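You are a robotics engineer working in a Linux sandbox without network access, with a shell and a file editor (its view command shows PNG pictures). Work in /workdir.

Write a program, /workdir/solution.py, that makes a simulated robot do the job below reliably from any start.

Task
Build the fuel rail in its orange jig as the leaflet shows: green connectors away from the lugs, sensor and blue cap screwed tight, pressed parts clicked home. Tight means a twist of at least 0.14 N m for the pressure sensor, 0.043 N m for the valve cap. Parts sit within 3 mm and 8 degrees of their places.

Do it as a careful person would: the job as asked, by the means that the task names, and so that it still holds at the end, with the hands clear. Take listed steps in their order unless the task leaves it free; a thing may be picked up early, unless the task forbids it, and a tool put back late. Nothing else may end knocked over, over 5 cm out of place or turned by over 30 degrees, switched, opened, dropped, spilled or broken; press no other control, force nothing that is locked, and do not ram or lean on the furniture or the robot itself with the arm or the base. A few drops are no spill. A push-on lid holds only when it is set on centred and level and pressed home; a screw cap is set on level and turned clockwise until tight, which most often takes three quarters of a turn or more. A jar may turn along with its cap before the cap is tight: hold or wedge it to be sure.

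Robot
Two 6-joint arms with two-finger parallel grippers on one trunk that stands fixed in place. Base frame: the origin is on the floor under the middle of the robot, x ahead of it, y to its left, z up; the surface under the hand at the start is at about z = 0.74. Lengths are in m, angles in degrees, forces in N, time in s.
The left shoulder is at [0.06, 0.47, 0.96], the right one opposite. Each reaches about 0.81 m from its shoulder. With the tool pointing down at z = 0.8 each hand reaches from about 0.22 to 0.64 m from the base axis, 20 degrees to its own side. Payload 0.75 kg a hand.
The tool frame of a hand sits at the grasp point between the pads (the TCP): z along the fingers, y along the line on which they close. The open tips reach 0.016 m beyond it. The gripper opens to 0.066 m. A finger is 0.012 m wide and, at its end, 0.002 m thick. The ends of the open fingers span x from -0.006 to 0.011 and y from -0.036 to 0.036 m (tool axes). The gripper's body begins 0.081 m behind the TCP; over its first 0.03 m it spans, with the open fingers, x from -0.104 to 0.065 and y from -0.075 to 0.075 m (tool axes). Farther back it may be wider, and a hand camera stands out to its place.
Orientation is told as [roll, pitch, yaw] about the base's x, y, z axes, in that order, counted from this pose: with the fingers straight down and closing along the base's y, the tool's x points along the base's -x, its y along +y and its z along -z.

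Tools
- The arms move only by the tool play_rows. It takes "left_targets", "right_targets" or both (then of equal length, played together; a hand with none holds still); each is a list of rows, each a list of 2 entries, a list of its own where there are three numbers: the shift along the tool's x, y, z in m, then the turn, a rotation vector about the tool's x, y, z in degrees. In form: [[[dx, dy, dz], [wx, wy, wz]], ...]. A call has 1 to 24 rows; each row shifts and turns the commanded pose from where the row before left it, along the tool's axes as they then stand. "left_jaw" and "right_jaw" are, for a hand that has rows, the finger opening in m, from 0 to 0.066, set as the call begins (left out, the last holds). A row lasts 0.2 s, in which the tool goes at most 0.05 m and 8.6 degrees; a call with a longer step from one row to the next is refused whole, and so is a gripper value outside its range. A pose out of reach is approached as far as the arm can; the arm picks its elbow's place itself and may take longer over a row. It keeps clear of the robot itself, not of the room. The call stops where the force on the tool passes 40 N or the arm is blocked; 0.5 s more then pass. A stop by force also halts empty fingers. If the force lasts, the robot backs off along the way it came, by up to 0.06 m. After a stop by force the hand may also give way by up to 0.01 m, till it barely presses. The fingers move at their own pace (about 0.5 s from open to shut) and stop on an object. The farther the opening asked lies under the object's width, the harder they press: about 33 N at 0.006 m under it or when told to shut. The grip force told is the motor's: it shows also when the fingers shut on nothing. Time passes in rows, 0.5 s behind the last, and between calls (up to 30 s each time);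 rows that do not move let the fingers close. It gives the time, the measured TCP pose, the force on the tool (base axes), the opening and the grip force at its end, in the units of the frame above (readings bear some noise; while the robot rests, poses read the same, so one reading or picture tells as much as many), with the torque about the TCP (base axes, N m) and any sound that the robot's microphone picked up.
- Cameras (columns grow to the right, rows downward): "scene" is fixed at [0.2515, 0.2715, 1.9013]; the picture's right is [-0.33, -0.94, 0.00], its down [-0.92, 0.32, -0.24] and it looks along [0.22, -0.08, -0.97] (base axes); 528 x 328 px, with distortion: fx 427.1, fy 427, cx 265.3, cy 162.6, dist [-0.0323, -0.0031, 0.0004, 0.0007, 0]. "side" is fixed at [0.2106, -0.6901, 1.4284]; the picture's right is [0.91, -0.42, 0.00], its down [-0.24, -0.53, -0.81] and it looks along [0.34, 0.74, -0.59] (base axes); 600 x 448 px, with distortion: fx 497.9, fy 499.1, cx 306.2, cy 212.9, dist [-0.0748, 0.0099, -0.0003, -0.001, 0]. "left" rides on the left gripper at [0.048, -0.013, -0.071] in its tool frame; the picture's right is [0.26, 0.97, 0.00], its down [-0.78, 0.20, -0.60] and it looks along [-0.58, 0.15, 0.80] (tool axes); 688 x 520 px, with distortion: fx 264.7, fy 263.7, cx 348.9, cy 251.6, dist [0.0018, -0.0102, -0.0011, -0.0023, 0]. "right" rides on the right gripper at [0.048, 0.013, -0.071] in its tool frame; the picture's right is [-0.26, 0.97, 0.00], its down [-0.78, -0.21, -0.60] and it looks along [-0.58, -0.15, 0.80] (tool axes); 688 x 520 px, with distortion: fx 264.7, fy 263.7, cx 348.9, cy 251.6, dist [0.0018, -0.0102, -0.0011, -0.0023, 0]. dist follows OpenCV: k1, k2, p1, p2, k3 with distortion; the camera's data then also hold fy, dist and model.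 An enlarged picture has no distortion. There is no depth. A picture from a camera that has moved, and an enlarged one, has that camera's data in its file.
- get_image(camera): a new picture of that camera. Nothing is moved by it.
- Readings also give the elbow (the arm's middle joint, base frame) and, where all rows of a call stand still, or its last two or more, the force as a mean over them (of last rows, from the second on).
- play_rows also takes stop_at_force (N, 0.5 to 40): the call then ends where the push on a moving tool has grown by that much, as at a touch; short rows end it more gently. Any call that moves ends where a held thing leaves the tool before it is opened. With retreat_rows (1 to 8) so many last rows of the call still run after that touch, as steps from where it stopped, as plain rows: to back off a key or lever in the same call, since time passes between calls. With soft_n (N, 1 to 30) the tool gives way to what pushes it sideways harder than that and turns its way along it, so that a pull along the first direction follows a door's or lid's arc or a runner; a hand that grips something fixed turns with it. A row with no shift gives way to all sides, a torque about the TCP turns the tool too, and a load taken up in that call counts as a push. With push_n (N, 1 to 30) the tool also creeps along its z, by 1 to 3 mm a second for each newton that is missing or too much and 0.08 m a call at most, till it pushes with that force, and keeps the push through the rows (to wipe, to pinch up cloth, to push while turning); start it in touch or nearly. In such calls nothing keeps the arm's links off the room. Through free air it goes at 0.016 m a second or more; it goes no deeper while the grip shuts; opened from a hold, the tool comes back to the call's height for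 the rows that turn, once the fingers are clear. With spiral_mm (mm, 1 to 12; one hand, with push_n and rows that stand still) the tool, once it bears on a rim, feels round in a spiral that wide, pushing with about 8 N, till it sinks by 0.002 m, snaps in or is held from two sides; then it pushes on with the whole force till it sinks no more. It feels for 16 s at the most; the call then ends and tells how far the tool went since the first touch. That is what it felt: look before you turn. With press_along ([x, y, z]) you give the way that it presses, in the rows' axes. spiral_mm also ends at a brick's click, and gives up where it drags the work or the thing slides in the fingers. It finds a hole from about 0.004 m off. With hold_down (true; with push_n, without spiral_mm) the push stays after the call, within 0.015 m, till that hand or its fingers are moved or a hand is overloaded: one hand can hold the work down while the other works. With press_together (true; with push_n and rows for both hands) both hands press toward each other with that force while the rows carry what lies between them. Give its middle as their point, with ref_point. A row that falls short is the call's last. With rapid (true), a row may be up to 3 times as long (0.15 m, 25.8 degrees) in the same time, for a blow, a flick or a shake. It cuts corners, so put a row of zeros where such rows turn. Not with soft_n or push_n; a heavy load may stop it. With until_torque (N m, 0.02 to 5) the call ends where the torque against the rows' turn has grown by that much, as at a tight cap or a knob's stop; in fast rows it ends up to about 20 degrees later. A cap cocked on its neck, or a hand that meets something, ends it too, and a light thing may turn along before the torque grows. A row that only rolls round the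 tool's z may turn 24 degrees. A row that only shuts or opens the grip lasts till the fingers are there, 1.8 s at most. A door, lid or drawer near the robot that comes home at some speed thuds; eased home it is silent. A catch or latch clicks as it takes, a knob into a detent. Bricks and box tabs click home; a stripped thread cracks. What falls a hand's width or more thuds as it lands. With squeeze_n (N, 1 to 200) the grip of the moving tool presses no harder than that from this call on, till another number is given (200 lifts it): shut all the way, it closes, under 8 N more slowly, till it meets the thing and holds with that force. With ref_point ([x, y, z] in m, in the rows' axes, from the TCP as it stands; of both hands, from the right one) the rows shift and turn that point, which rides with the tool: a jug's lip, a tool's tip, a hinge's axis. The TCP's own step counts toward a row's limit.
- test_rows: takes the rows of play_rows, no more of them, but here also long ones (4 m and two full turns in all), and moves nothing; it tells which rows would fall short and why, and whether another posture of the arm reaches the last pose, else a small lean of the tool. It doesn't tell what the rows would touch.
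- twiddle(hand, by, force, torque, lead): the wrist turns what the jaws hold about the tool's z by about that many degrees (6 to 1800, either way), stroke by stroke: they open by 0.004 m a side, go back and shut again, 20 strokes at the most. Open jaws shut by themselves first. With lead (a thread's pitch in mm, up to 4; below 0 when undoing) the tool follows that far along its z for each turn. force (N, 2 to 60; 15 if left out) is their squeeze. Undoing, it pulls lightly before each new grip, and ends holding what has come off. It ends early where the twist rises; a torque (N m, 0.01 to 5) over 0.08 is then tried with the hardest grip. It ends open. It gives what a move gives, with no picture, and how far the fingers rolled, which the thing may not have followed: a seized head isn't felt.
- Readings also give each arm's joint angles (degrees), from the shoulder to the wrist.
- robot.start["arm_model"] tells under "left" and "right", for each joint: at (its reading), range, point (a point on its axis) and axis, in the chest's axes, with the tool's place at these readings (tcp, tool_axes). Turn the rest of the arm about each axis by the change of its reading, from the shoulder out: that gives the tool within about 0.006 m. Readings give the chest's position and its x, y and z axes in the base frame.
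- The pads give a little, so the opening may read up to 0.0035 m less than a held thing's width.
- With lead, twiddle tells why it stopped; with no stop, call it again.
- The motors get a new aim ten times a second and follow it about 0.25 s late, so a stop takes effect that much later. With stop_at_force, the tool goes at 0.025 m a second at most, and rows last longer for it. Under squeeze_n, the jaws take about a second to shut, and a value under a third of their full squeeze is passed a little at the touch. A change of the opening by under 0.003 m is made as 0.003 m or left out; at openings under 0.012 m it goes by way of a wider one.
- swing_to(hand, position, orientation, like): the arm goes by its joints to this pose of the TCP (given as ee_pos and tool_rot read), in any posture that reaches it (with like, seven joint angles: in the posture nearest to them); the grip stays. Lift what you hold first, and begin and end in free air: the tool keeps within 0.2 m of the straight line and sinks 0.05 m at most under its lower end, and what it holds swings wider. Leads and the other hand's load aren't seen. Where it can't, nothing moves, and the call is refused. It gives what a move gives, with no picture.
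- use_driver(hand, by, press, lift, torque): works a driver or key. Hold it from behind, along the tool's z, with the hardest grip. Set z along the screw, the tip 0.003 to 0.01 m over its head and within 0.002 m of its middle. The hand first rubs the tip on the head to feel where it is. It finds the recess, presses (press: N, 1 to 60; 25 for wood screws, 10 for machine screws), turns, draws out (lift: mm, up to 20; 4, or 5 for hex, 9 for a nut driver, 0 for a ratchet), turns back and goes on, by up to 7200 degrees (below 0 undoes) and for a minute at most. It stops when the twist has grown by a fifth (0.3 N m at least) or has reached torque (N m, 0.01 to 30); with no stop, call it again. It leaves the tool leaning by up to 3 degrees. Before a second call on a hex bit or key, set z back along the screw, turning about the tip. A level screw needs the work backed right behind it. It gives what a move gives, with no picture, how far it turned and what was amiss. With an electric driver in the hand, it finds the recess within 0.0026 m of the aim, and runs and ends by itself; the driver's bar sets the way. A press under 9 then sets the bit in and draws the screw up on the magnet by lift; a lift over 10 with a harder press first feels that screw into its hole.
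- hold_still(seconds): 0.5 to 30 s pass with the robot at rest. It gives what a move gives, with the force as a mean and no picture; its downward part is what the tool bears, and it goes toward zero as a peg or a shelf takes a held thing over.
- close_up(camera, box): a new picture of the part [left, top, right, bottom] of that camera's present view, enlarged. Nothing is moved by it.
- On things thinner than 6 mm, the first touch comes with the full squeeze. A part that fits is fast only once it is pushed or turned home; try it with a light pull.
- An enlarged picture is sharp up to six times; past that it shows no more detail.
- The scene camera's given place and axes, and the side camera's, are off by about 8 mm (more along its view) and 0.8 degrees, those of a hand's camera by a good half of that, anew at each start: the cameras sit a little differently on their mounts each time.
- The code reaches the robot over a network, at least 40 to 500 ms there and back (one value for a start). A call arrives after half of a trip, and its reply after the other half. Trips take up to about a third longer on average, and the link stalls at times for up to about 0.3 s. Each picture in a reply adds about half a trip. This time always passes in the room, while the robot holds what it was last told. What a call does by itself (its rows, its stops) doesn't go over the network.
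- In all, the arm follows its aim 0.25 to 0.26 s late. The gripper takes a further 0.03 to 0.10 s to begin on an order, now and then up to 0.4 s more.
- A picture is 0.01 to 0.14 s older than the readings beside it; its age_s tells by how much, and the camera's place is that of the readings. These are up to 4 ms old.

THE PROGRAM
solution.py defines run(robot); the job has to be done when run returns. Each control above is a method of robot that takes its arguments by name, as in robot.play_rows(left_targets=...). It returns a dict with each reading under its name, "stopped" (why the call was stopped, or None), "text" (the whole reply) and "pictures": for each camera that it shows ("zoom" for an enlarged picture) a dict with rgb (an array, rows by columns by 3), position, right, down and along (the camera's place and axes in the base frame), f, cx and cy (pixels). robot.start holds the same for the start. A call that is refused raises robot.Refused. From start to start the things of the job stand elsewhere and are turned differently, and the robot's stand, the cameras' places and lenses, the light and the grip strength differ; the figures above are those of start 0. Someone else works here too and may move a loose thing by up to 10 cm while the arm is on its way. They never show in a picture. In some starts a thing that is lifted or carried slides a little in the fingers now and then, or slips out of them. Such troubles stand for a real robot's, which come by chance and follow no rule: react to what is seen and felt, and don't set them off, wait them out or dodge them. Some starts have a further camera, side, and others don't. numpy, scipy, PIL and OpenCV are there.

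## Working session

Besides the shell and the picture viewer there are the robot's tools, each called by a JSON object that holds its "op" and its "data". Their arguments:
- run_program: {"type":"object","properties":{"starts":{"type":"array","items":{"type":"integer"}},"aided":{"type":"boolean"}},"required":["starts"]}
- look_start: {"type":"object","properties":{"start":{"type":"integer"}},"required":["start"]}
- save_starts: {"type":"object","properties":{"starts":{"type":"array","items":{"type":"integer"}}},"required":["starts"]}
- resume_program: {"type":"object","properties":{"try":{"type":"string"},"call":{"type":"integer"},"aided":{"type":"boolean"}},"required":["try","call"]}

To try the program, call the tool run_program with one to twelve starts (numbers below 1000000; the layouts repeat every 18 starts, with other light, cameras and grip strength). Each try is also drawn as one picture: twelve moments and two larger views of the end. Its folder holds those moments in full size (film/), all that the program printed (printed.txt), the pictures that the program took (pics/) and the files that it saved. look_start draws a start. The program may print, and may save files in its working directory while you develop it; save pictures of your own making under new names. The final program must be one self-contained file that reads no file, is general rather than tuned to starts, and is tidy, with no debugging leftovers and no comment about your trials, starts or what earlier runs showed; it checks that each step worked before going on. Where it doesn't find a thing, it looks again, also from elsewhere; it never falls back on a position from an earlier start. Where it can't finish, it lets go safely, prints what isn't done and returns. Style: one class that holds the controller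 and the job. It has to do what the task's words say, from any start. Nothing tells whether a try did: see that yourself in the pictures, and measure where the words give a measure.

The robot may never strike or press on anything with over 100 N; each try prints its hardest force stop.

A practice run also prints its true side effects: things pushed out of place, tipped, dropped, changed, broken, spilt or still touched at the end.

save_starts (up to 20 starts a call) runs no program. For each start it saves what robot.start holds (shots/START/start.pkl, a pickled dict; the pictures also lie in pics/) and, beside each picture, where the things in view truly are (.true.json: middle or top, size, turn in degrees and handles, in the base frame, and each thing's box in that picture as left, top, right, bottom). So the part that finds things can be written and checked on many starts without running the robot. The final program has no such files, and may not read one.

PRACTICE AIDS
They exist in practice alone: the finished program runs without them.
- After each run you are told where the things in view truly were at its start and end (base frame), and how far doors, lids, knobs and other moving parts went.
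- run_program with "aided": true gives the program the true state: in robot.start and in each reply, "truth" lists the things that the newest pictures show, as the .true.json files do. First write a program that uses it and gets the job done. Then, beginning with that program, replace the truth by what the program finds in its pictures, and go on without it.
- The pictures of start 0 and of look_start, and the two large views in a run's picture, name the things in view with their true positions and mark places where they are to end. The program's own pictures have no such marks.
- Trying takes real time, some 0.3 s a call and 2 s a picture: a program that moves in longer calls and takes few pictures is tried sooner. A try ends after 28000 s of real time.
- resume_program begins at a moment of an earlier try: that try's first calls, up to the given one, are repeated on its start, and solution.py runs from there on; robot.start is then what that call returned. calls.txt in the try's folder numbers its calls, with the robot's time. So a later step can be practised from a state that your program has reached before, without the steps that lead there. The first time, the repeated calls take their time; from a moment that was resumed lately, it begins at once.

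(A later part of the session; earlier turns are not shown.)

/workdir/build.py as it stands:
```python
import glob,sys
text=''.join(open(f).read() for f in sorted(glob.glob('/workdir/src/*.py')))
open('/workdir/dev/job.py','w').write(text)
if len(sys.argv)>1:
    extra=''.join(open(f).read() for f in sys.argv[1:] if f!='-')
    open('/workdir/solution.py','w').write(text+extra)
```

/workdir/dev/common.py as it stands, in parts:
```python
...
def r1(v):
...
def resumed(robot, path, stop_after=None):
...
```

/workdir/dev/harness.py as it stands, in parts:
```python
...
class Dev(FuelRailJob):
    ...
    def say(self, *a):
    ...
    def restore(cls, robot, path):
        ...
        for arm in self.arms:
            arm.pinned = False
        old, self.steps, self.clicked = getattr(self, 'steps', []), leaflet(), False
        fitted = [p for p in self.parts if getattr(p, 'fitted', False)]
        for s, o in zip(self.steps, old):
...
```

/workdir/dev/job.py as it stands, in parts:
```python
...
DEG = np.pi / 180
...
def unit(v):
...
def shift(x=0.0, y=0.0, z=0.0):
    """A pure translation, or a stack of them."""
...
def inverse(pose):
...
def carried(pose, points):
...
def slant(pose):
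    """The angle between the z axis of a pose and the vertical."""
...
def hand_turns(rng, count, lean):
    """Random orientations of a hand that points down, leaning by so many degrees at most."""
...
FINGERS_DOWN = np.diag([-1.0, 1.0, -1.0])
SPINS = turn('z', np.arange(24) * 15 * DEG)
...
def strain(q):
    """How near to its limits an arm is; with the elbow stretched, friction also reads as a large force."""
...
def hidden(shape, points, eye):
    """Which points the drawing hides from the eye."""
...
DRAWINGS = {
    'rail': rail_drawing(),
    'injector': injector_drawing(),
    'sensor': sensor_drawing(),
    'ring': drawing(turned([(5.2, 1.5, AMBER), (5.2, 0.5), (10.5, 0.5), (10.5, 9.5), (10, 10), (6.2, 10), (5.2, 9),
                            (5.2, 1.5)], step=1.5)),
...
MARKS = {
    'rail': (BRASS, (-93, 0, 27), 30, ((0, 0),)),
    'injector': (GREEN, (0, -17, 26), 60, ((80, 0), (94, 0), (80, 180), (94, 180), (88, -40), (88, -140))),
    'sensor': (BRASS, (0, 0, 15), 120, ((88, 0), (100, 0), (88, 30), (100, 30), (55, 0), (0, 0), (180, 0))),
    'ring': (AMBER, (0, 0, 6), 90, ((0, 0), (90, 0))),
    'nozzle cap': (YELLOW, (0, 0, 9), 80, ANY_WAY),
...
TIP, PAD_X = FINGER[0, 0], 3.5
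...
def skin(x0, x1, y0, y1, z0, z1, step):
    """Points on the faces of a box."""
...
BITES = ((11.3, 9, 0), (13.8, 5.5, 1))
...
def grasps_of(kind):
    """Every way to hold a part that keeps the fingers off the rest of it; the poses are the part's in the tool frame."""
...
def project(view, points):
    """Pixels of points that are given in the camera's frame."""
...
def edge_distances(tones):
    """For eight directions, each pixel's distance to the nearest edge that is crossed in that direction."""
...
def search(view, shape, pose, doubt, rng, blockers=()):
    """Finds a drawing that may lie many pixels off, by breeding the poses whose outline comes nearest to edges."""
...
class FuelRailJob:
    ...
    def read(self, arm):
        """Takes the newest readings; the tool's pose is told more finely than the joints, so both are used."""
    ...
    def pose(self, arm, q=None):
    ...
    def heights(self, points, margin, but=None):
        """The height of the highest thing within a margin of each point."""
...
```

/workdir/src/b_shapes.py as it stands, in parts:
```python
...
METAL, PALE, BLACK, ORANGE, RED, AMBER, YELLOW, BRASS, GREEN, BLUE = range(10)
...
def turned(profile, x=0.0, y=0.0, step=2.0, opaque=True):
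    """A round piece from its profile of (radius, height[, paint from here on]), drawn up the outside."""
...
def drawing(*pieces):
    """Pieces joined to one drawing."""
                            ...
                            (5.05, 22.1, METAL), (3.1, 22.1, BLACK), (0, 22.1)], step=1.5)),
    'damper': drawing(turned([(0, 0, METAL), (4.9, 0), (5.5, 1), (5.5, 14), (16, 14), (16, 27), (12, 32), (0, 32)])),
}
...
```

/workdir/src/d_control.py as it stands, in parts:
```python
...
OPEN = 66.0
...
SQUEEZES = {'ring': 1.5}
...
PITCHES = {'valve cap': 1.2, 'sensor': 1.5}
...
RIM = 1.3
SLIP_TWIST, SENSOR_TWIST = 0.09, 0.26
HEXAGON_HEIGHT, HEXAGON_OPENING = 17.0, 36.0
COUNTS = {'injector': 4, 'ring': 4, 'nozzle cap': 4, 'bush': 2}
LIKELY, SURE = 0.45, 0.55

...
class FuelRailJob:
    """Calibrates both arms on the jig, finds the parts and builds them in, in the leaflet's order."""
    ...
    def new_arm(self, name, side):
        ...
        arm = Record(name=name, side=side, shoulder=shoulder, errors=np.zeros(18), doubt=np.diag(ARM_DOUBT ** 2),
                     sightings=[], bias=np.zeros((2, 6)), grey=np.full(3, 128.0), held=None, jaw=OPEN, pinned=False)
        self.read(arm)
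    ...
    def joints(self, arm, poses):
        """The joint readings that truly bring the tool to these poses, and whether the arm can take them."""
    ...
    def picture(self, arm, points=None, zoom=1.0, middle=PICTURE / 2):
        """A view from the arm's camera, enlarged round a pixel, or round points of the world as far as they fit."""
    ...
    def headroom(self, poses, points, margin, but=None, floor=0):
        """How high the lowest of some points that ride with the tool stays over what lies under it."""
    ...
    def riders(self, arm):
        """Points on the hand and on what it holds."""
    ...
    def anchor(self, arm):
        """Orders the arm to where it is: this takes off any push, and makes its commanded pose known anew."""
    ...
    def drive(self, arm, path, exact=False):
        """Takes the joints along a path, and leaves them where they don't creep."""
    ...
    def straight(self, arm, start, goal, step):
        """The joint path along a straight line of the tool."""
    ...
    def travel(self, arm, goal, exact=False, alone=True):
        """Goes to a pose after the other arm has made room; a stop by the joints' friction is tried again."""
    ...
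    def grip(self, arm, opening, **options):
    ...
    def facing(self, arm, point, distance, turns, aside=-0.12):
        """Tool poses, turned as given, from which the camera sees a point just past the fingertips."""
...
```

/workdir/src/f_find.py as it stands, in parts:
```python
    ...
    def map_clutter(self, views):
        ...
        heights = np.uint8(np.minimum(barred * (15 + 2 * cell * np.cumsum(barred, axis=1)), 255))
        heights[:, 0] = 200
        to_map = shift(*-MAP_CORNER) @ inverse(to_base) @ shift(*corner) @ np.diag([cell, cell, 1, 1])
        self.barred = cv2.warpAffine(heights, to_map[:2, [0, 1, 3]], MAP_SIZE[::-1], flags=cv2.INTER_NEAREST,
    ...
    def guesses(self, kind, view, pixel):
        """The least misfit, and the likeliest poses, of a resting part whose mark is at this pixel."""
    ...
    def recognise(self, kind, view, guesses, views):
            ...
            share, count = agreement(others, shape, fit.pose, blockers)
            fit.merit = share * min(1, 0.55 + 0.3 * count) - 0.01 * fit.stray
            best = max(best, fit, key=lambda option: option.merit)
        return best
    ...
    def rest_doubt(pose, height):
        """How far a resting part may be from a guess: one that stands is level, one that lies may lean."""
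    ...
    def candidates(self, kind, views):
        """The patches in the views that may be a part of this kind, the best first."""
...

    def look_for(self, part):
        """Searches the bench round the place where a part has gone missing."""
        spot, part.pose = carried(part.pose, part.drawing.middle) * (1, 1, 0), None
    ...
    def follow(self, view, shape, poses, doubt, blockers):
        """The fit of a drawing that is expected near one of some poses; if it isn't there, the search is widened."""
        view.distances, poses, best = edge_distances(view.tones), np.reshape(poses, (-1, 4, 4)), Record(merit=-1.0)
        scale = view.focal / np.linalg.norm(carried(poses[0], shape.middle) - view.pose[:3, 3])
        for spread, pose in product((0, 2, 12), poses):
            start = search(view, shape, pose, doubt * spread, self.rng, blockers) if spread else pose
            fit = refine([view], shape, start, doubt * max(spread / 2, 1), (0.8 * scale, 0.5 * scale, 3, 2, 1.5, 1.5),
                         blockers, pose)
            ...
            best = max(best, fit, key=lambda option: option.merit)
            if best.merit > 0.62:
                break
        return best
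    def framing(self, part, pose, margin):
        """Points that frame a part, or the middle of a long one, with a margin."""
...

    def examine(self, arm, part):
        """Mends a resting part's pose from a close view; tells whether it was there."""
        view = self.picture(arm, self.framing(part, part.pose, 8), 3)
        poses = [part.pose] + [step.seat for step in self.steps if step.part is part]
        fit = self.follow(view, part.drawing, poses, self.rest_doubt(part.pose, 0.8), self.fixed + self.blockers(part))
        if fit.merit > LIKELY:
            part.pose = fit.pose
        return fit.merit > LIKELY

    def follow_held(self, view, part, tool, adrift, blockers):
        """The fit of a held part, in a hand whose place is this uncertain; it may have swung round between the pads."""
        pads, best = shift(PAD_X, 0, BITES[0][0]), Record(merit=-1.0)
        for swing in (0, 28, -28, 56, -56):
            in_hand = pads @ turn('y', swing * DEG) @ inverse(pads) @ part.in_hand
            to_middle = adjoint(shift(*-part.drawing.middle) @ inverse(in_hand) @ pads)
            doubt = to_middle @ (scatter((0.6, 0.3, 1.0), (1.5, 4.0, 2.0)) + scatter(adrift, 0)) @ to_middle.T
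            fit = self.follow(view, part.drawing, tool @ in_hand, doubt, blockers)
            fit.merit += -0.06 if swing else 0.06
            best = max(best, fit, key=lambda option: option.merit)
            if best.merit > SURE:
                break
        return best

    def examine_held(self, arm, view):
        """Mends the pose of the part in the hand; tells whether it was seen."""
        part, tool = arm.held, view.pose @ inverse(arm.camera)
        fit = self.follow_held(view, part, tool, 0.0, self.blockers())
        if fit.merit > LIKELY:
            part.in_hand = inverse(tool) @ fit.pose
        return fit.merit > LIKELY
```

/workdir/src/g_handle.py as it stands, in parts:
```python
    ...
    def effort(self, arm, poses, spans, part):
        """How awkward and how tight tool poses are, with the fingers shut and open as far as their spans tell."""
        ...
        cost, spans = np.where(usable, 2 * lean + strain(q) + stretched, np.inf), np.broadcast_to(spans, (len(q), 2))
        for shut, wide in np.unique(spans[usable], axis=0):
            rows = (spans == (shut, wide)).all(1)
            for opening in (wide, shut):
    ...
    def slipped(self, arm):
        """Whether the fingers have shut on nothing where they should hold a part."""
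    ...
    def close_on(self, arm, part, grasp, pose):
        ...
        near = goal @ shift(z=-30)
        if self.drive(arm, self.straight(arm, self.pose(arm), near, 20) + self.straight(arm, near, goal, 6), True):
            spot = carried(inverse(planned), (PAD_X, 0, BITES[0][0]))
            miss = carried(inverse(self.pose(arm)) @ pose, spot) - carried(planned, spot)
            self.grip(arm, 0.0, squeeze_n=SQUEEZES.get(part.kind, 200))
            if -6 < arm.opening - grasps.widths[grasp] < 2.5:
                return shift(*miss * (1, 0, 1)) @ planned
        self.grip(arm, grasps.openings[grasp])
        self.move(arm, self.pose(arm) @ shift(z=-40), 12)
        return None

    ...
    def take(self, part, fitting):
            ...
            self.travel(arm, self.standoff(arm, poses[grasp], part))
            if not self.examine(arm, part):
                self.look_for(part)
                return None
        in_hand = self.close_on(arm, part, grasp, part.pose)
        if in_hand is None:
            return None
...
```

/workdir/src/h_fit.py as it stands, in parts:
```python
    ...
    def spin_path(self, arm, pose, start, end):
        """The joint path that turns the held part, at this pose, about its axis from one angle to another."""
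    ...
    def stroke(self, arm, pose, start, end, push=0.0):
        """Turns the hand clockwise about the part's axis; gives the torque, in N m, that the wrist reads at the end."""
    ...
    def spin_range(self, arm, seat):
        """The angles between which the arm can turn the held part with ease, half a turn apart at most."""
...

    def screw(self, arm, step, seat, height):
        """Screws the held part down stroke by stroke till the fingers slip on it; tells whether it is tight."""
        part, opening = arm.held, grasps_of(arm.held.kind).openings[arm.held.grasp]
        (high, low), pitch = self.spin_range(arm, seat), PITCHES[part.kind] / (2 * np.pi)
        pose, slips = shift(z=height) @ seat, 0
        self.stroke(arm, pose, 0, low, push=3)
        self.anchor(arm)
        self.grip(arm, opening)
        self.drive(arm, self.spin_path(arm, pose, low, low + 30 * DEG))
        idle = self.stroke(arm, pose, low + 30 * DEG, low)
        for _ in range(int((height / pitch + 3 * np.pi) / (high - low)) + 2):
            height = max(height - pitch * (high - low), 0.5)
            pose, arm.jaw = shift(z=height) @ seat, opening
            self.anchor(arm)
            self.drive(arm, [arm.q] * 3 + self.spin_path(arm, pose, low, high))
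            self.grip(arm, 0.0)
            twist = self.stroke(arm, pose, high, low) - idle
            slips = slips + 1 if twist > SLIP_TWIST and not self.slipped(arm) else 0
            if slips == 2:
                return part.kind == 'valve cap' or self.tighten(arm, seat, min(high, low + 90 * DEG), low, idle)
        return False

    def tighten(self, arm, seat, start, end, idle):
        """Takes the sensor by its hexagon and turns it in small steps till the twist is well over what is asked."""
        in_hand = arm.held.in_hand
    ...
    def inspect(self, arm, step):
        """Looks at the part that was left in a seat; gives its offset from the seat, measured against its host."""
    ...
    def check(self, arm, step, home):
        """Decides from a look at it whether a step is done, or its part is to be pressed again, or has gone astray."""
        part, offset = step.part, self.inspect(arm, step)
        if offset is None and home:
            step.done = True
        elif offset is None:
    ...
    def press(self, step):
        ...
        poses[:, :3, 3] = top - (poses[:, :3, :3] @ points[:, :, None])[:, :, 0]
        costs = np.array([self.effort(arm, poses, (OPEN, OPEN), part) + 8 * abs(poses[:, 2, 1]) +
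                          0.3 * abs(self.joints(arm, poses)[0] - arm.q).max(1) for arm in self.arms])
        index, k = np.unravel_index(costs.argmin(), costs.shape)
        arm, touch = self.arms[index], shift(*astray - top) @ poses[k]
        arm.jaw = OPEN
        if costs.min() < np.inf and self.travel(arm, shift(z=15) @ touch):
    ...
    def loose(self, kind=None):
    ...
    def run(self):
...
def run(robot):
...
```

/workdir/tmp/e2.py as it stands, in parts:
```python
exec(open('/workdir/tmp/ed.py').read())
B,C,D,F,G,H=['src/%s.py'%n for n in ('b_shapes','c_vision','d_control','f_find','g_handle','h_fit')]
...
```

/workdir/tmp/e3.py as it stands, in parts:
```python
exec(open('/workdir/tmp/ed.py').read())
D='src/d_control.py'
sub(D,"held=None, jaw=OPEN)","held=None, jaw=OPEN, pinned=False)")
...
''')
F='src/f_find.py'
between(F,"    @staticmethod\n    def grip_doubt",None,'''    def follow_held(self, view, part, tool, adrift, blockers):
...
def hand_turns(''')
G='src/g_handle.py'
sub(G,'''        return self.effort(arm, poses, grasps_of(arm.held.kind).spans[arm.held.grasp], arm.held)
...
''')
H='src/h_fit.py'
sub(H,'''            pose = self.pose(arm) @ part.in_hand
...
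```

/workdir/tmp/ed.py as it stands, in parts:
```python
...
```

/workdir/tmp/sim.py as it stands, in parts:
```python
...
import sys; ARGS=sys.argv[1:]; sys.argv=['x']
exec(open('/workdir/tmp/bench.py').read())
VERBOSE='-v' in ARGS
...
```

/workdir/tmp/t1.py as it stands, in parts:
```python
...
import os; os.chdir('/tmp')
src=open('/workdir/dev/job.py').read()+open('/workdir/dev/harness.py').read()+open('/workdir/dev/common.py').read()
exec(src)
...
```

```bash
cd /workdir && python3 - <<'E'
exec(open('/workdir/tmp/t1.py').read())
import glob,re
for d in sorted(glob.glob('/workdir/runs/043_*')):
    L=open(d+'/log.txt').read().split('\n'); spans=[]
    for i,l in enumerate(L):
        if '  range' in l:
            e=next(m for m in L[i:] if '  screw' in m); side=re.search('push (\w+)',L[i-1]).group(1)
            spans.append((int(l.split()[0][1:]),int(e.split()[0][1:]),side,[]))
    f=open(d+'/tape.pkl','rb'); n=-1; last=None
    while True:
        try: name,k,r=pickle.load(f)
        except EOFError: break
        n+=1
        for a,b,side,out in spans:
            if a<n<=b and name=='play_rows':
                rows=np.array(k[side+'_targets'])
                if k[side+'_jaw']==0 and len(rows)>4:
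                    rot=Rotation.from_euler('xyz',r[side+'_tool_rot'],degrees=True).as_matrix()@FINGERS_DOWN
                    out.append('%.2f/%.1f/%.1f'%(-rot[:,2]@r[side+'_torque'],r[side+'_joint angles'][-1],r[side+'_grip_width']*1000))
    for s in spans: print(d[-7:],s[2],' '.join(s[3]))
E
```

```text
_start0 left 0.01/-89.8/13.1 0.03/-89.8/13.1 0.06/-89.8/13.1 0.01/-89.9/13.1 0.03/-89.8/13.1 0.06/-89.7/13.1 0.30/-89.0/13.4 0.26/-89.4/13.4
_start0 left 0.08/-87.9/15.7 0.07/-88.1/15.7 0.02/-88.2/15.4 0.01/-88.1/15.7 0.09/-88.2/15.7 0.02/-88.1/15.7 0.04/-87.9/15.7 0.08/-88.2/15.4 0.03/-88.2/15.7 0.16/-87.9/15.7 0.16/-87.9/15.7
start12 right -0.02/63.7/13.0 -0.10/63.6/13.2 -0.01/63.9/13.5 -0.05/63.9/13.0 -0.10/64.2/13.2 -0.08/63.7/13.5 -0.04/63.6/13.0 -0.06/63.7/13.2 -0.04/64.1/13.5 -0.10/64.0/13.0 0.22/63.3/13.0 0.15/63.1/13.0
start12 right 0.03/90.5/15.5 0.09/90.7/15.5 0.11/90.6/15.5 0.07/90.4/15.5 0.11/90.5/15.5 0.12/90.6/15.5
start12 right 0.02/89.7/15.5 0.09/89.7/15.5 0.26/89.0/15.5 0.27/89.3/15.5
start16 right 0.01/85.3/13.1 -0.01/85.5/12.9 -0.04/85.2/12.9 0.01/85.8/12.9 0.00/85.4/12.9 0.02/85.5/12.9 0.21/84.6/13.1 0.23/84.6/13.1
start16 right 0.10/91.4/15.6 0.11/91.5/15.6 0.12/91.3/15.6 0.08/91.4/15.6 0.10/91.6/15.6 0.06/91.5/15.6 0.08/91.6/15.6 0.08/91.4/15.6 0.16/91.3/15.4 0.17/91.1/15.4
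_start2 left 0.03/-74.7/13.0 0.03/-74.4/13.0 0.02/-74.6/13.0 0.03/-74.6/13.0 0.02/-74.5/13.0 0.02/-74.4/13.0 0.02/-74.4/13.0 0.08/-74.3/13.0 0.11/-74.3/13.5 -0.06/-32.5/0.0 0.18/-73.9/13.5 0.20/-73.7/13.5
_start2 right 0.02/83.2/15.6 -0.03/83.1/15.6 0.02/83.0/15.4 0.01/83.1/15.6 -0.00/83.1/15.4 0.02/83.2/15.6 0.03/83.3/15.6 0.03/83.3/15.6 0.08/83.3/15.6 0.12/83.1/15.6
_start5 left 0.08/-88.6/13.2 0.06/-88.7/13.1 0.03/-89.1/13.0 0.05/-88.5/13.0 0.02/-88.9/13.0 0.04/-88.7/13.0 -0.06/-80.7/0.0 0.25/-88.2/12.8 0.13/-88.5/12.6
_start5 left 0.04/-73.8/15.6 0.00/-73.4/15.6 0.04/-73.6/15.6 0.07/-73.7/15.6 -0.01/-73.6/15.6 0.02/-73.7/15.6 -0.02/-73.6/15.6 0.05/-73.8/15.5 0.02/-73.7/15.6 0.03/-73.7/15.6 0.19/-73.2/15.6 0.19/-73.2/15.6
_start9 left 0.06/-88.5/12.6 -0.02/-88.5/12.4 0.08/-88.3/12.4 0.04/-88.6/12.6 0.06/-88.5/12.6 0.06/-88.5/12.6 0.16/-88.1/13.3 0.20/-88.0/13.3 0.14/-88.1/13.3 0.17/-88.0/13.3
_start9 left 0.14/-89.4/13.3 0.15/-89.5/13.3 0.15/-89.5/13.3
_start9 left 0.02/-86.6/15.6 -0.05/-86.7/15.1 0.03/-86.5/15.6 0.01/-86.5/15.5 0.04/-86.4/15.5 -0.01/-86.6/15.6 0.00/-86.9/15.6 0.02/-86.7/15.6 0.14/-86.1/15.5 0.20/-85.7/15.6<stdin>:7: SyntaxWarning: invalid escape sequence '\w'
```

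```bash
cd /workdir && cp -r src src_bak3 && cat > tmp/e4.py <<'E'
exec(open('/workdir/tmp/ed.py').read())
sub('src/b_shapes.py',"""    'damper': drawing(turned([(0, 0, METAL), (4.9, 0), (5.5, 1), (5.5, 14), (16, 14), (16, 27), (12, 32), (0, 32)])),""",
"""    'damper': drawing(turned([(0, 0.2, METAL), (4.6, 0.2), (5.5, 1.4), (5.5, 10), (9.1, 10), (16, 14, PALE),
                              (16, 27.2, METAL), (12, 32.1, PALE), (0, 32.1)])),""")
sub('src/f_find.py',"        heights[:, 0] = 200\n","        heights[:, 0], heights[:, 1:11] = 200, 130\n")
E
python3 tmp/e4.py && python3 build.py && cat > tmp/d11.py <<'E'
import sys; A=sys.argv[1:]; sys.argv=['x']
exec(open('/workdir/tmp/bench.py').read())
for S in map(int,A):
    job,ref,views=load(S)
    for p,q in zip(job.parts,ref.parts): p.pose=None if p.kind=='damper' else q.pose
    true=[q.pose for q in ref.parts if q.kind=='damper'][0]
    for v in views: v.distances=edge_distances(v.tones)
    t=time.process_time(); out=[]
    for patch in job.candidates('damper',views)[:8]:
        f=job.recognise('damper',patch.view,patch.guesses,views)
        d=np.linalg.norm(carried(f.pose,(0,0,19))-carried(true,(0,0,19)))
        out.append('%.2f/%.2f %s'%(patch.misfit,f.merit,'x' if d>10 else 'tilt %.0f dif %.0f'%(slant(f.pose)/DEG,np.arccos(min(1,f.pose[:3,2]@true[:3,2]))/DEG)))
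    print(S,'%.0fs'%(time.process_time()-t),'ref tilt %.0f'%(slant(true)/DEG),' | '.join(out),flush=True)
E
(python3 tmp/d11.py 0 1 2 3 4 5 6 7 8 > tmp/b1.txt 2>&1 & python3 tmp/d11.py 9 10 11 12 13 14 15 16 17 > tmp/b2.txt 2>&1; wait); cat tmp/b1.txt tmp/b2.txt
```

```text
0 13s ref tilt 0 0.21/0.73 tilt 0 dif 0 | 0.50/0.33 x | 0.51/0.26 x | 0.51/0.31 x | 0.51/0.24 x | 0.52/0.24 x | 0.52/0.23 x | 0.54/0.32 x
1 12s ref tilt 0 0.22/0.71 tilt 0 dif 0 | 0.50/0.23 x | 0.51/0.23 x | 0.53/0.26 x | 0.54/0.15 x | 0.54/0.39 x | 0.56/0.29 x | 0.59/0.38 x
2 23s ref tilt 89 0.36/0.65 tilt 88 dif 1 | 0.42/0.66 tilt 89 dif 0 | 0.43/0.44 x | 0.43/0.21 x | 0.43/0.31 x | 0.44/0.47 tilt 57 dif 32 | 0.44/0.20 x | 0.46/0.54 x
3 16s ref tilt 0 0.21/0.77 tilt 0 dif 0 | 0.27/0.77 tilt 0 dif 0 | 0.41/0.20 x | 0.43/0.25 x | 0.48/0.46 x | 0.49/0.54 x | 0.49/0.45 x | 0.50/0.40 x
4 24s ref tilt 0 0.26/0.67 tilt 0 dif 0 | 0.28/0.67 tilt 0 dif 0 | 0.44/0.67 tilt 0 dif 0 | 0.47/0.41 x | 0.48/0.32 x | 0.48/0.35 x | 0.49/0.19 x | 0.49/0.42 x
5 21s ref tilt 0 0.29/0.68 tilt 0 dif 0 | 0.42/0.28 x | 0.44/0.28 x | 0.46/0.31 x | 0.46/0.32 x | 0.47/0.23 x | 0.47/0.23 x | 0.47/0.38 x
6 14s ref tilt 0 0.18/0.77 tilt 0 dif 0 | 0.45/0.45 x | 0.50/0.27 x | 0.51/0.35 x | 0.52/0.28 x | 0.52/0.77 tilt 0 dif 0 | 0.53/0.26 x | 0.54/0.23 x
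7 20s ref tilt 180 0.25/0.69 tilt 180 dif 0 | 0.44/0.24 x | 0.44/0.48 x | 0.44/0.42 x | 0.45/0.31 x | 0.46/0.30 x | 0.46/0.47 x | 0.47/0.44 x
8 20s ref tilt 0 0.22/0.73 tilt 0 dif 0 | 0.41/0.23 x | 0.43/0.26 x | 0.43/0.29 x | 0.43/0.23 x | 0.46/0.28 x | 0.47/0.22 x | 0.47/0.22 x
9 14s ref tilt 92 0.27/0.71 tilt 90 dif 9 | 0.45/0.30 x | 0.48/0.50 tilt 56 dif 39 | 0.51/0.28 x | 0.51/0.30 x | 0.54/0.14 x | 0.54/0.28 x | 0.55/0.28 x
10 23s ref tilt 0 0.17/0.77 tilt 0 dif 0 | 0.41/0.32 x | 0.43/0.19 x | 0.45/0.32 x | 0.45/0.28 x | 0.47/0.31 x | 0.48/0.28 x | 0.48/0.29 x
11 12s ref tilt 0 0.24/0.76 tilt 0 dif 0 | 0.45/0.43 x | 0.49/0.39 x | 0.50/0.37 x | 0.50/0.19 x | 0.52/0.24 x | 0.53/0.28 x | 0.54/0.36 x
12 20s ref tilt 0 0.28/0.70 tilt 0 dif 0 | 0.48/0.41 x | 0.48/0.36 x | 0.49/0.40 x | 0.50/0.28 x | 0.50/0.18 x | 0.50/0.46 x | 0.51/0.22 x
13 16s ref tilt 0 0.19/0.80 tilt 0 dif 0 | 0.41/0.80 tilt 0 dif 0 | 0.45/0.44 x | 0.46/0.43 x | 0.49/0.21 x | 0.50/0.25 x | 0.51/0.41 x | 0.51/0.39 x
14 23s ref tilt 0 0.25/0.71 tilt 0 dif 0 | 0.27/0.71 tilt 0 dif 0 | 0.36/0.72 tilt 0 dif 0 | 0.40/0.71 tilt 0 dif 0 | 0.43/0.26 x | 0.43/0.20 x | 0.45/0.21 x | 0.46/0.27 x
15 23s ref tilt 0 0.22/0.70 tilt 0 dif 0 | 0.28/0.70 tilt 0 dif 0 | 0.38/0.35 x | 0.39/0.33 x | 0.42/0.34 x | 0.46/0.32 x | 0.46/0.31 x | 0.48/0.39 x
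16 21s ref tilt 0 0.31/0.67 tilt 0 dif 0 | 0.32/0.68 tilt 0 dif 0 | 0.33/0.34 x | 0.42/0.18 x | 0.43/0.67 tilt 0 dif 0 | 0.43/0.27 x | 0.44/0.27 x | 0.45/0.17 x
17 21s ref tilt 0 0.18/0.69 tilt 0 dif 0 | 0.30/0.58 tilt 180 dif 180 | 0.43/0.22 x | 0.44/0.24 x | 0.44/0.42 x | 0.44/0.27 x | 0.45/0.32 x | 0.45/0.36 x
```

```bash
cd /workdir && cat > tmp/e5.py <<'E'
exec(open('/workdir/tmp/ed.py').read())
sub('src/f_find.py',"""            fit.merit = share * min(1, 0.55 + 0.3 * count) - 0.01 * fit.stray
""","""            fit.merit = share * min(1, 0.55 + 0.3 * count) - 0.01 * fit.stray - 0.05 * (MARKS[kind][0] == METAL)
""")
sub('src/f_find.py',"""        scale = view.focal / np.linalg.norm(carried(poses[0], shape.middle) - view.pose[:3, 3])
        for spread, pose in product((0, 2, 12), poses):
""","""        scale = view.focal / np.linalg.norm(carried(poses[0], shape.middle) - view.pose[:3, 3])
        spins = SPINS[:4 if shape is DRAWINGS['sensor'] else 1]
        for spread, pose in product((0, 2, 12), [pose @ spin for pose in poses for spin in spins]):
""")
sub('src/f_find.py',"            if best.merit > 0.62:\n","            if best.merit > PLAIN:\n")
sub('src/d_control.py',"LIKELY, SURE = 0.45, 0.55","LIKELY, SURE, PLAIN = 0.45, 0.55, 0.62")
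between('src/f_find.py',"    def examine(self, arm, part):","    def follow_held(",'''    def examine(self, arm, part):
        """Mends a resting part's pose from a close view; tells whether it was there."""
        view, blockers = self.picture(arm, self.framing(part, part.pose, 8), 3), self.fixed + self.blockers(part)
        seats = [step.seat for step in self.steps if step.part is part]
        fit = self.follow(view, part.drawing, [part.pose] + seats, self.rest_doubt(part.pose, 0.8), blockers)
        if fit.merit < SURE and not seats:
            mark = project(view, carried(inverse(view.pose) @ fit.pose, MARKS[part.kind][1]))
            for guess in self.guesses(part.kind, view, mark)[1]:
                other = self.follow(view, part.drawing, guess, self.rest_doubt(guess, 0.8), blockers)
                fit = other if other.merit > max(fit.merit + 0.05, SURE) else fit
        if fit.merit > LIKELY:
            part.pose = fit.pose
        return fit.merit > LIKELY

    def covered(self, part, camera):
        """The share of a part's upper half that other parts hide from a camera."""
        points = carried(part.pose, part.drawing.skin[part.drawing.skin[:, 2] > part.drawing.middle[2]][::5])
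        return np.any([hidden(shape, carried(inverse(pose), points), (inverse(pose) @ camera)[:3, 3])
                       for shape, pose in self.fixed + self.blockers(part)], axis=0).mean()

    def look_at(self, part):
        """Takes a hand to where its camera has a free and slanting view of a part; gives that arm."""
        middle, options = carried(part.pose, part.drawing.middle), []
        for arm in self.arms:
            poses = self.facing(arm, middle, 160, hand_turns(self.rng, 800, 50))
            q, usable = self.joints(arm, poses)
            usable &= self.headroom(poses, self.riders(arm), 20) > 15
            costs = strain(q) / 2 + 0.3 * abs(q - arm.q).max(1) + \\
                4 * abs(unit((poses @ arm.camera)[:, :3, 3] - middle)[:, 2] - 0.78)
            options += [(costs[k] + 10 * self.covered(part, poses[k] @ arm.camera), arm, poses[k])
                        for k in np.flatnonzero(usable)[:60]]
        _, arm, pose = min(options, key=lambda option: option[0])
        self.travel(arm, pose)
        return arm

''')
sub('src/d_control.py',"held=None, jaw=OPEN, pinned=False)","held=None, jaw=OPEN, pinned=False,\n                     setbacks=[])")
sub('src/g_handle.py',"""        for shut, wide in np.unique(spans[usable], axis=0):
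""","""        for setback in arm.setbacks:
            cost += 4 * ((abs(poses - setback)[:, :3] @ (25, 25, 25, 1)).max(1) < 15)
        for shut, wide in np.unique(spans[usable], axis=0):
""")
between('src/g_handle.py',"        if self.drive(arm, self.straight(arm, self.pose(arm), near, 20)","        self.grip(arm, grasps.openings[grasp])\n",'''        self.drive(arm, self.straight(arm, self.pose(arm), near, 20) + self.straight(arm, near, goal, 6), True)
        spot = carried(inverse(planned), (PAD_X, 0, BITES[0][0]))
        miss = carried(inverse(self.pose(arm)) @ pose, spot) - carried(planned, spot)
        if np.linalg.norm(miss) < 7:
            self.grip(arm, 0.0, squeeze_n=SQUEEZES.get(part.kind, 200))
            if -6 < arm.opening - grasps.widths[grasp] < 2.5:
                return shift(*miss * (1, 0, 1)) @ planned
        arm.setbacks.append(goal)
''')
sub('src/g_handle.py',"""            if not self.examine(arm, part):
                self.look_for(part)
                return None
""","""            if not self.examine(arm, part):
                arm.setbacks.append(poses[grasp])
                self.look_for(part)
                return None
""")
between('src/h_fit.py',"    def screw(self, arm, step, seat, height):","    def tighten(",'''    def screw(self, arm, step, seat, height):
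        """Turns the held part by more than its thread's length, and on till the fingers slip on it; tells if tight."""
        part, opening = arm.held, grasps_of(arm.held.kind).openings[arm.held.grasp]
        (high, low), pitch = self.spin_range(arm, seat), PITCHES[part.kind] / (2 * np.pi)
        pose, slips = shift(z=height) @ seat, 0
        self.stroke(arm, pose, 0, low, push=3)
        self.anchor(arm)
        self.grip(arm, opening)
        self.drive(arm, self.spin_path(arm, pose, low, low + 30 * DEG))
        idle = [self.stroke(arm, pose, low + angle * DEG, low + (angle - 10) * DEG) for angle in (30, 20, 10)]
        for height in np.arange(height + pitch * (2 * low - high), -3.5, pitch * (low - high)):
            pose, arm.jaw = shift(z=max(height, 0.5)) @ seat, opening
            self.anchor(arm)
            self.drive(arm, [arm.q] * 3 + self.spin_path(arm, pose, low, high))
            self.grip(arm, 0.0)
            twist = self.stroke(arm, pose, high, low)
            idle += [twist] * int(height > 0.5)
            slips = slips + 1 if twist - np.median(idle) > SLIP_TWIST and not self.slipped(arm) else 0
            if slips >= 2 and height < -1.3:
                start = min(high, low + 90 * DEG)
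                return part.kind == 'valve cap' or self.tighten(arm, seat, start, low, np.median(idle))
        return False

''')
sub('src/d_control.py',"SLIP_TWIST, SENSOR_TWIST = 0.09, 0.26","SLIP_TWIST, SENSOR_TWIST = 0.06, 0.26")
sub('src/h_fit.py',"""        part, offset = step.part, self.inspect(arm, step)
        if offset is None and home:
""","""        part = step.part
        offset = self.inspect(arm, step) if self.covered(part, self.pose(arm) @ arm.camera) < 0.3 else None
        for _ in range(2):
            if offset is None:
                offset = self.inspect(self.look_at(part), step)
        if offset is None and home:
""")
sub('src/h_fit.py',"""        costs = np.array([self.effort(arm, poses, (OPEN, OPEN), part) + 8 * abs(poses[:, 2, 1]) +
                          0.3 * abs(self.joints(arm, poses)[0] - arm.q).max(1) for arm in self.arms])
        index, k = np.unravel_index(costs.argmin(), costs.shape)
        arm, touch = self.arms[index], shift(*astray - top) @ poses[k]
""","""        touches = shift(*astray - top) @ poses
        costs = np.array([self.effort(arm, poses, (OPEN, OPEN), part) + 8 * abs(poses[:, 2, 1]) +
                          np.minimum(self.effort(arm, touches, (OPEN, OPEN), part), 10) / 2 +
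                          0.3 * abs(self.joints(arm, poses)[0] - arm.q).max(1) for arm in self.arms])
        index, k = np.unravel_index(costs.argmin(), costs.shape)
        arm, touch = self.arms[index], touches[k]
""")
sub('dev/harness.py',"            arm.pinned = False\n","            arm.pinned = False\n            arm.setbacks = getattr(arm, 'setbacks', [])\n")
sub('dev/common.py',"""    def look_for(self, part):
""","""    def look_at(self, part):
        before = [self.covered(part, self.pose(a) @ a.camera) for a in self.arms]
        arm = super().look_at(part)
        self.say('  look_at', part.kind, arm.name, 'covered', np.round(before, 2), '-> %.2f' % self.covered(part, self.pose(arm) @ arm.camera))
        return arm

    def look_for(self, part):
""")
E
python3 tmp/e5.py && cat > dev/exp42.py <<'E'


def trial(robot):
    import glob
    d = os.path.basename(os.getcwd()).split('_')[1]
    n = {'start0': 437, 'start9': 504}[d]
    resumed(robot, '/workdir/runs/043_%s/state%04d.pkl' % (d, n), 'bush').run()
E
python3 build.py dev/harness.py dev/common.py dev/exp42.py && python3 - <<'E'
exec(open('/workdir/tmp/t1.py').read())
job=offline('/workdir/runs/043_start9/state0504.pkl')
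step=[s for s in job.steps if not s.done][0]; part=job.loose('bush')[0]; part.pose=step.seat; step.part=part
job.travel=lambda arm,pose: print(arm.name,r1(pose[:3,3]),job.covered(part,pose@arm.camera),unit((pose@arm.camera)[:3,3]-part.pose[:3,3]))
t=time.process_time()
for _ in range(3): FuelRailJob.look_at(job,part)
print(time.process_time()-t)
E
ls runs | tail -3
```

```text
left [ 61.4  34.4 124.9] 0.0 [-0.61 -0.23  0.76]
left [28.4 53.  98.3] 0.0 [-0.59 -0.16  0.79]
left [28.3 57.2 96. ] 0.0 [-0.61 -0.11  0.79]
0.6919274599999999
043_start5
043_start9
044_start16
```

{"op": "resume_program", "data": {"try": "043_start9", "call": 504}}

```text
start 9: the program ran to its end; ended at 1120 s after 48 calls; force stops 0; side effects: none; picture: runs/045_start9/film.png
truly, at the start (base frame, m): fuel rail middle [0.628, 0.07, 0.769], turned -100.0 degrees; cushion ring middle [0.374, 0.533, 0.745], turned -67.0 degrees; nozzle cap middle [0.329, 0.337, 0.749], turned -116.0 degrees; cushion ring middle [0.758, 0.55, 0.745], turned -1.0 degrees; nozzle cap middle [0.305, 0.3, 0.749], turned 164.0 degrees; cushion ring middle [0.68, 0.597, 0.745], turned -180.0 degrees; nozzle cap middle [0.326, 0.412, 0.749], turned 170.0 degrees; cushion ring middle [0.34, 0.16, 0.745], turned 161.0 degrees; nozzle cap middle [0.413, 0.34, 0.749], turned 99.0 degrees; fuel injector middle [0.683, 0.338, 0.748], turned -60.0 degrees; fuel injector middle [0.488, 0.155, 0.756], turned 73.0 degrees; fuel injector middle [0.713, 0.477, 0.748], turned -40.0 degrees; fuel injector middle [0.296, 0.46, 0.748], turned 165.0 degrees; pressure sensor middle [0.522, -0.029, 0.76], turned 95.0 degrees; pulse damper middle [0.603, -0.147, 0.756], turned -161.0 degrees; mounting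 bush middle [0.708, -0.196, 0.749], turned 57.0 degrees
truly, at the end (base frame, m): fuel rail middle [0.518, 0.101, 0.795], turned -90.0 degrees; cushion ring middle [0.374, 0.533, 0.745], turned -67.0 degrees; nozzle cap middle [0.329, 0.337, 0.749], turned -116.0 degrees; cushion ring middle [0.758, 0.55, 0.745], turned -1.0 degrees; nozzle cap middle [0.305, 0.3, 0.749], turned 164.0 degrees; cushion ring middle [0.68, 0.597, 0.745], turned -180.0 degrees; nozzle cap middle [0.326, 0.412, 0.749], turned 170.0 degrees; cushion ring middle [0.34, 0.16, 0.745], turned 161.0 degrees; nozzle cap middle [0.413, 0.34, 0.749], turned 99.0 degrees; fuel injector middle [0.683, 0.338, 0.748], turned -60.0 degrees; fuel injector middle [0.396, 0.07, 0.748], turned 46.0 degrees; fuel injector middle [0.713, 0.477, 0.748], turned -40.0 degrees; fuel injector middle [0.296, 0.46, 0.748], turned 165.0 degrees; pressure sensor middle [0.505, 0.101, 0.808], turned -173.0 degrees; pulse damper middle [0.505, 0.008, 0.801], turned -16.0 degrees; mounting bush middle [0.787, -0.223, 0.749], turned -7.0 degrees
Not done: bush, injector, injector, injector, injector, ring, ring, ring, ring, nozzle cap, nozzle cap, nozzle cap, nozzle cap.
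```

{"op": "resume_program", "data": {"try": "043_start0", "call": 437}}

```text
start 0: the program ran to its end; ended at 1146 s after 54 calls; force stops 0; side effects: none; picture: runs/046_start0/film.png
truly, at the start (base frame, m): fuel rail middle [0.651, 0.078, 0.769], turned -92.0 degrees; cushion ring middle [0.419, 0.633, 0.745], turned -69.0 degrees; nozzle cap middle [0.299, 0.193, 0.749], turned 174.0 degrees; cushion ring middle [0.304, 0.501, 0.745], turned -59.0 degrees; nozzle cap middle [0.716, 0.389, 0.749], turned -104.0 degrees; cushion ring middle [0.407, 0.381, 0.745], turned 162.0 degrees; nozzle cap middle [0.467, 0.475, 0.749], turned -146.0 degrees; cushion ring middle [0.358, 0.268, 0.745], turned 109.0 degrees; nozzle cap middle [0.678, 0.458, 0.749], turned 116.0 degrees; fuel injector middle [0.4, 0.186, 0.748], turned 147.0 degrees; fuel injector middle [0.495, 0.054, 0.756], turned 116.0 degrees; fuel injector middle [0.597, 0.461, 0.748], turned 35.0 degrees; fuel injector middle [0.419, 0.126, 0.748], turned -84.0 degrees; pressure sensor middle [0.621, -0.342, 0.752], turned -95.0 degrees; pulse damper middle [0.577, 0.14, 0.756], turned -104.0 degrees; mounting bush middle [0.612, -0.294, 0.749], turned -178.0 degrees
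truly, at the end (base frame, m): fuel rail middle [0.519, 0.1, 0.795], turned -90.0 degrees; cushion ring middle [0.419, 0.633, 0.745], turned -69.0 degrees; nozzle cap middle [0.299, 0.193, 0.749], turned 174.0 degrees; cushion ring middle [0.304, 0.501, 0.745], turned -59.0 degrees; nozzle cap middle [0.716, 0.389, 0.749], turned -104.0 degrees; cushion ring middle [0.407, 0.381, 0.745], turned 162.0 degrees; nozzle cap middle [0.467, 0.475, 0.749], turned -146.0 degrees; cushion ring middle [0.358, 0.268, 0.745], turned 109.0 degrees; nozzle cap middle [0.678, 0.458, 0.749], turned 116.0 degrees; fuel injector middle [0.4, 0.186, 0.748], turned 147.0 degrees; fuel injector middle [0.323, 0.032, 0.748], turned 100.0 degrees; fuel injector middle [0.597, 0.461, 0.748], turned 35.0 degrees; fuel injector middle [0.419, 0.126, 0.748], turned -84.0 degrees; pressure sensor middle [0.505, 0.1, 0.808], turned -14.0 degrees; pulse damper middle [0.505, 0.007, 0.801], turned -79.0 degrees; mounting bush middle [0.531, 0.007, 0.779], turned -143.0 degrees
Not done: injector, injector, injector, injector, ring, ring, ring, ring, nozzle cap, nozzle cap, nozzle cap, nozzle cap.
```

```bash
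cd /workdir; cat runs/045*/log.txt runs/046*/log.txt | cut -c1-250 | sed 's/ cpu=[0-9]*//'
```

```text
#504 t=0 STEP bush [93. 26.]
#504 t=0   cant [-0.3  0.1  0.9] 20.0
#504 t=0 SHOVE bush [286.1 208.7   9.8] room inf
#507 t=1022   follow bush f0507_43.jpg merit 0.78 [ 0.1 -0.4  0.7] [-2.2 -2.8 -2.1]
#513 t=1033 LOST bush
#513 t=1033 survey [317.65 202.58   0.  ] 73.76017805117361
#519 t=1038 views 4
#519 t=1038 surveyed; missing [] rss 234 120
#519 t=1038 shoved (array([293.3, 213.1,   9.5]), 'room inf')
#519 t=1038 SHOVE bush [293.3 213.1   9.5] room inf
#521 t=1049   follow bush f0521_44.jpg merit 0.79 [-0.1 -0.9  0.8] [-1.4 -3.7  1.1]
#527 t=1060 LOST bush
#527 t=1060 survey [322.66 197.76   0.  ] 73.76017805117361
#533 t=1065 views 4
#533 t=1065 surveyed; missing [] rss 234 120
#533 t=1065 shoved (array([306.5, 200.6,   9.5]), 'room 10.3')
#533 t=1065 take bush [306.5 200.6   9.5] tilt 95
#535 t=1069   follow bush f0535_45.jpg merit 0.77 [ 0.5 -1.3  0.9] [-1.3 -4.7 -2.7]
#538 t=1076   follow bush f0538_46.jpg merit 0.78 [0.3 0.9 0.3] [-0.5 -0.1  0.1]
#541 t=1082   close_on right w 17.8 end 0 lean 70 open 15.8 [-0.7  2.3] q [ 20.  62.  52.   3.  32. 115.]
   #542 play_rows: stopped in row 3 (right hand): the held thing left the tool; the commanded pose is now the measured one
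#545 t=1087 LOST bush
#545 t=1087 survey [319.09 198.87   0.  ] 73.76017805117361
#551 t=1091 views 4
#551 t=1091 surveyed; missing [] rss 234 129
#551 t=1091 SHOVE bush [311.8 283.4  10.2] room inf
#551 t=1091 shoved (array([311.8, 283.4,  10.2]), 'room inf')
#551 t=1091 SHOVE bush [311.8 283.4  10.2] room inf
#551 t=1091 shoved (array([311.8, 283.4,  10.2]), 'room inf')
#551 t=1091 SHOVE bush [311.8 283.4  10.2] room inf
#551 t=1091 shoved (array([311.8, 283.4,  10.2]), 'room inf')
#551 t=1091 take bush [311.8 283.4  10.2] tilt 93
#551 t=1091 SHOVE bush [311.8 283.4  10.2] room inf
#551 t=1091 shoved (array([311.8, 283.4,  10.2]), 'room inf')
#551 t=1091 SHOVE bush [311.8 283.4  10.2] room inf
#551 t=1091 shoved (array([311.8, 283.4,  10.2]), 'room inf')
#551 t=1091 SHOVE bush [311.8 283.4  10.2] room inf
#551 t=1091 shoved (array([311.8, 283.4,  10.2]), 'room inf')
#551 t=1091 take bush [311.8 283.4  10.2] tilt 93
#551 t=1091 SHOVE bush [311.8 283.4  10.2] room inf
#551 t=1091 shoved (array([311.8, 283.4,  10.2]), 'room inf')
#551 t=1091 SHOVE bush [311.8 283.4  10.2] room inf
#551 t=1091 shoved (array([311.8, 283.4,  10.2]), 'room inf')
#551 t=1091 SHOVE bush [311.8 283.4  10.2] room inf
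#551 t=1091 shoved (array([311.8, 283.4,  10.2]), 'room inf')
#551 t=1091 take bush [311.8 283.4  10.2] tilt 93
#551 t=1091 SHOVE bush [311.8 283.4  10.2] room inf
#551 t=1091 shoved (array([311.8, 283.4,  10.2]), 'room inf')
#551 t=1091 SHOVE bush [311.8 283.4  10.2] room inf
#551 t=1091 shoved (array([311.8, 283.4,  10.2]), 'room inf')
#551 t=1091 SHOVE bush [311.8 283.4  10.2] room inf
#551 t=1091 shoved (array([311.8, 283.4,  10.2]), 'room inf')
#551 t=1091 take bush [311.8 283.4  10.2] tilt 93
#551 t=1091 SHOVE bush [311.8 283.4  10.2] room inf
#551 t=1091 shoved (array([311.8, 283.4,  10.2]), 'room inf')
#551 t=1091 SHOVE bush [311.8 283.4  10.2] room inf
#551 t=1091 shoved (array([311.8, 283.4,  10.2]), 'room inf')
#551 t=1091 SHOVE bush [311.8 283.4  10.2] room inf
#551 t=1091 shoved (array([311.8, 283.4,  10.2]), 'room inf')
#551 t=1091 take bush [311.8 283.4  10.2] tilt 93
#551 t=1091 SHOVE bush [311.8 283.4  10.2] room inf
#551 t=1091 shoved (array([311.8, 283.4,  10.2]), 'room inf')
#551 t=1091 SHOVE bush [311.8 283.4  10.2] room inf
#551 t=1091 shoved (array([311.8, 283.4,  10.2]), 'room inf')
#551 t=1091 SHOVE bush [311.8 283.4  10.2] room inf
#551 t=1091 shoved (array([311.8, 283.4,  10.2]), 'room inf')
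#551 t=1091 take bush [311.8 283.4  10.2] tilt 93
#551 t=1091 SHOVE bush [311.8 283.4  10.2] room inf
#551 t=1091 shoved (array([311.8, 283.4,  10.2]), 'room inf')
#551 t=1091 SHOVE bush [311.8 283.4  10.2] room inf
#551 t=1091 shoved (array([311.8, 283.4,  10.2]), 'room inf')
#551 t=1091 SHOVE bush [311.8 283.4  10.2] room inf
#551 t=1091 shoved (array([311.8, 283.4,  10.2]), 'room inf')
#551 t=1091 take bush [311.8 283.4  10.2] tilt 93
#551 t=1091 SHOVE bush [311.8 283.4  10.2] room inf
#551 t=1091 shoved (array([311.8, 283.4,  10.2]), 'room inf')
#551 t=1091 SHOVE bush [311.8 283.4  10.2] room inf
#551 t=1091 shoved (array([311.8, 283.4,  10.2]), 'room inf')
#551 t=1091 SHOVE bush [311.8 283.4  10.2] room inf
#551 t=1091 shoved (array([311.8, 283.4,  10.2]), 'room inf')
#551 t=1091 take bush [311.8 283.4  10.2] tilt 93
#551 t=1091 SHOVE bush [311.8 283.4  10.2] room inf
#551 t=1091 shoved (array([311.8, 283.4,  10.2]), 'room inf')
#551 t=1091 SHOVE bush [311.8 283.4  10.2] room inf
#551 t=1091 shoved (array([311.8, 283.4,  10.2]), 'room inf')
#551 t=1091 SHOVE bush [311.8 283.4  10.2] room inf
#551 t=1091 shoved (array([311.8, 283.4,  10.2]), 'room inf')
#551 t=1091 take bush [311.8 283.4  10.2] tilt 93
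#551 t=1091 SHOVE bush [311.8 283.4  10.2] room inf
#551 t=1091 shoved (array([311.8, 283.4,  10.2]), 'room inf')
#551 t=1091 SHOVE bush [311.8 283.4  10.2] room inf
#551 t=1091 shoved (array([311.8, 283.4,  10.2]), 'room inf')
#551 t=1091 SHOVE bush [311.8 283.4  10.2] room inf
#551 t=1091 shoved (array([311.8, 283.4,  10.2]), 'room inf')
#551 t=1091 take bush [311.8 283.4  10.2] tilt 93
#551 t=1091 SHOVE bush [311.8 283.4  10.2] room inf
#551 t=1091 shoved (array([311.8, 283.4,  10.2]), 'room inf')
#551 t=1091 SHOVE bush [311.8 283.4  10.2] room inf
#551 t=1091 shoved (array([311.8, 283.4,  10.2]), 'room inf')
#551 t=1091 SHOVE bush [311.8 283.4  10.2] room inf
#551 t=1091 shoved (array([311.8, 283.4,  10.2]), 'room inf')
#551 t=1091 take bush [311.8 283.4  10.2] tilt 93
#551 t=1091 SHOVE bush [311.8 283.4  10.2] room inf
#551 t=1091 shoved (array([311.8, 283.4,  10.2]), 'room inf')
#551 t=1091 SHOVE bush [311.8 283.4  10.2] room inf
#551 t=1091 shoved (array([311.8, 283.4,  10.2]), 'room inf')
#551 t=1091 SHOVE bush [311.8 283.4  10.2] room inf
#551 t=1091 shoved (array([311.8, 283.4,  10.2]), 'room inf')
#551 t=1091 take bush [311.8 283.4  10.2] tilt 93
#551 t=1091 SHOVE bush [311.8 283.4  10.2] room inf
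#551 t=1091 shoved (array([311.8, 283.4,  10.2]), 'room inf')
#551 t=1091 SHOVE bush [311.8 283.4  10.2] room inf
#551 t=1091 shoved (array([311.8, 283.4,  10.2]), 'room inf')
#551 t=1091 SHOVE bush [311.8 283.4  10.2] room inf
#551 t=1091 shoved (array([311.8, 283.4,  10.2]), 'room inf')
#551 t=1091 take bush [311.8 283.4  10.2] tilt 93
#551 t=1091 checkpoint bush FAILED
#437 t=0 STEP bush [93. 26.]
#437 t=0   cant [-0.4  0.   0.9] 26.0
#437 t=0 take bush [394.3  96.3   9.2] tilt 90
#440 t=1030   follow bush f0440_41.jpg merit 0.82 [-0.2  0.   0.2] [ 0.1 -0.1 -0.2]
#443 t=1037   close_on right w 9.8 end 1 lean 100 open 8.3 [1.5 0.2] q [18. 53. 64. -0. 55. 17.]
#444 t=1039 meeting cost 8.6 fitting 6.9
#448 t=1050   follow bush f0448_42.jpg merit 0.82 [-0.2  1.   0.1] [-0.6 -0.3 -0. ]
#451 t=1056   close_on left w 17.8 end 0 lean 10 open 16.6 [ 2.1 -1.4] q [36. 43. 65. 43. 99. 52.]
#453 t=1061 handed [True, False] [16.6, 18.2]
#457 t=1072   follow bush f0457_43.jpg merit 0.84 [-0.3  0.3  0.4] [ 0.1 -0.1  0.2]
#457 t=1072   follow rail f0457_44.jpg merit 0.77 [-0.6 -0.1  0.2] [-0.  0. -0.]
#466 t=1086   push left at [-0.5  1.1  3.7] 3:1.2 3:0.7 5:0.3 no click [-0.3  0.7  0.2] open 16.6 q [41. 61. 42. 10. 57. 65.]
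#473 t=1105   look_at bush right covered [0.31 0.08] -> 0.00
#474 t=1105   follow rail f0474_45.jpg merit 0.81 [0.1 0.4 0.2] [ 0.  -0.  -0.1]
#474 t=1105   follow bush f0474_46.jpg merit 0.82 [0.5 0.2 0.7] [-0.1 -0.   0. ]
#474 t=1105   inspect (array([0.5, 0.1, 1. ]), array([0.1, 0. ]))
   #486 play_rows: heard: snap
#487 t=1134   push left at [0.7 0.1 0.3] 3:0.3 5:0.2 7:0.1 9:0.0 12:-0.1 15:-0.8 CLICK [ 0.7  0.3 -0.5] open 65.3 q [ 47.  53.  59.   7.  40. -30.]
#489 t=1139   look_at bush left covered [0.62 0.  ] -> 0.00
#490 t=1139   follow rail f0490_47.jpg merit 0.79 [0.  0.9 0.1] [-0.1 -0.  -0. ]
#490 t=1139   follow bush f0490_48.jpg merit 0.84 [-0.8 -0.2 -1.1] [ 0.3 -0.2  0. ]
#490 t=1139   inspect (array([-0.2,  0. , -0.2]), array([0.3, 0. ]))
#490 t=1139 checkpoint bush DONE
```

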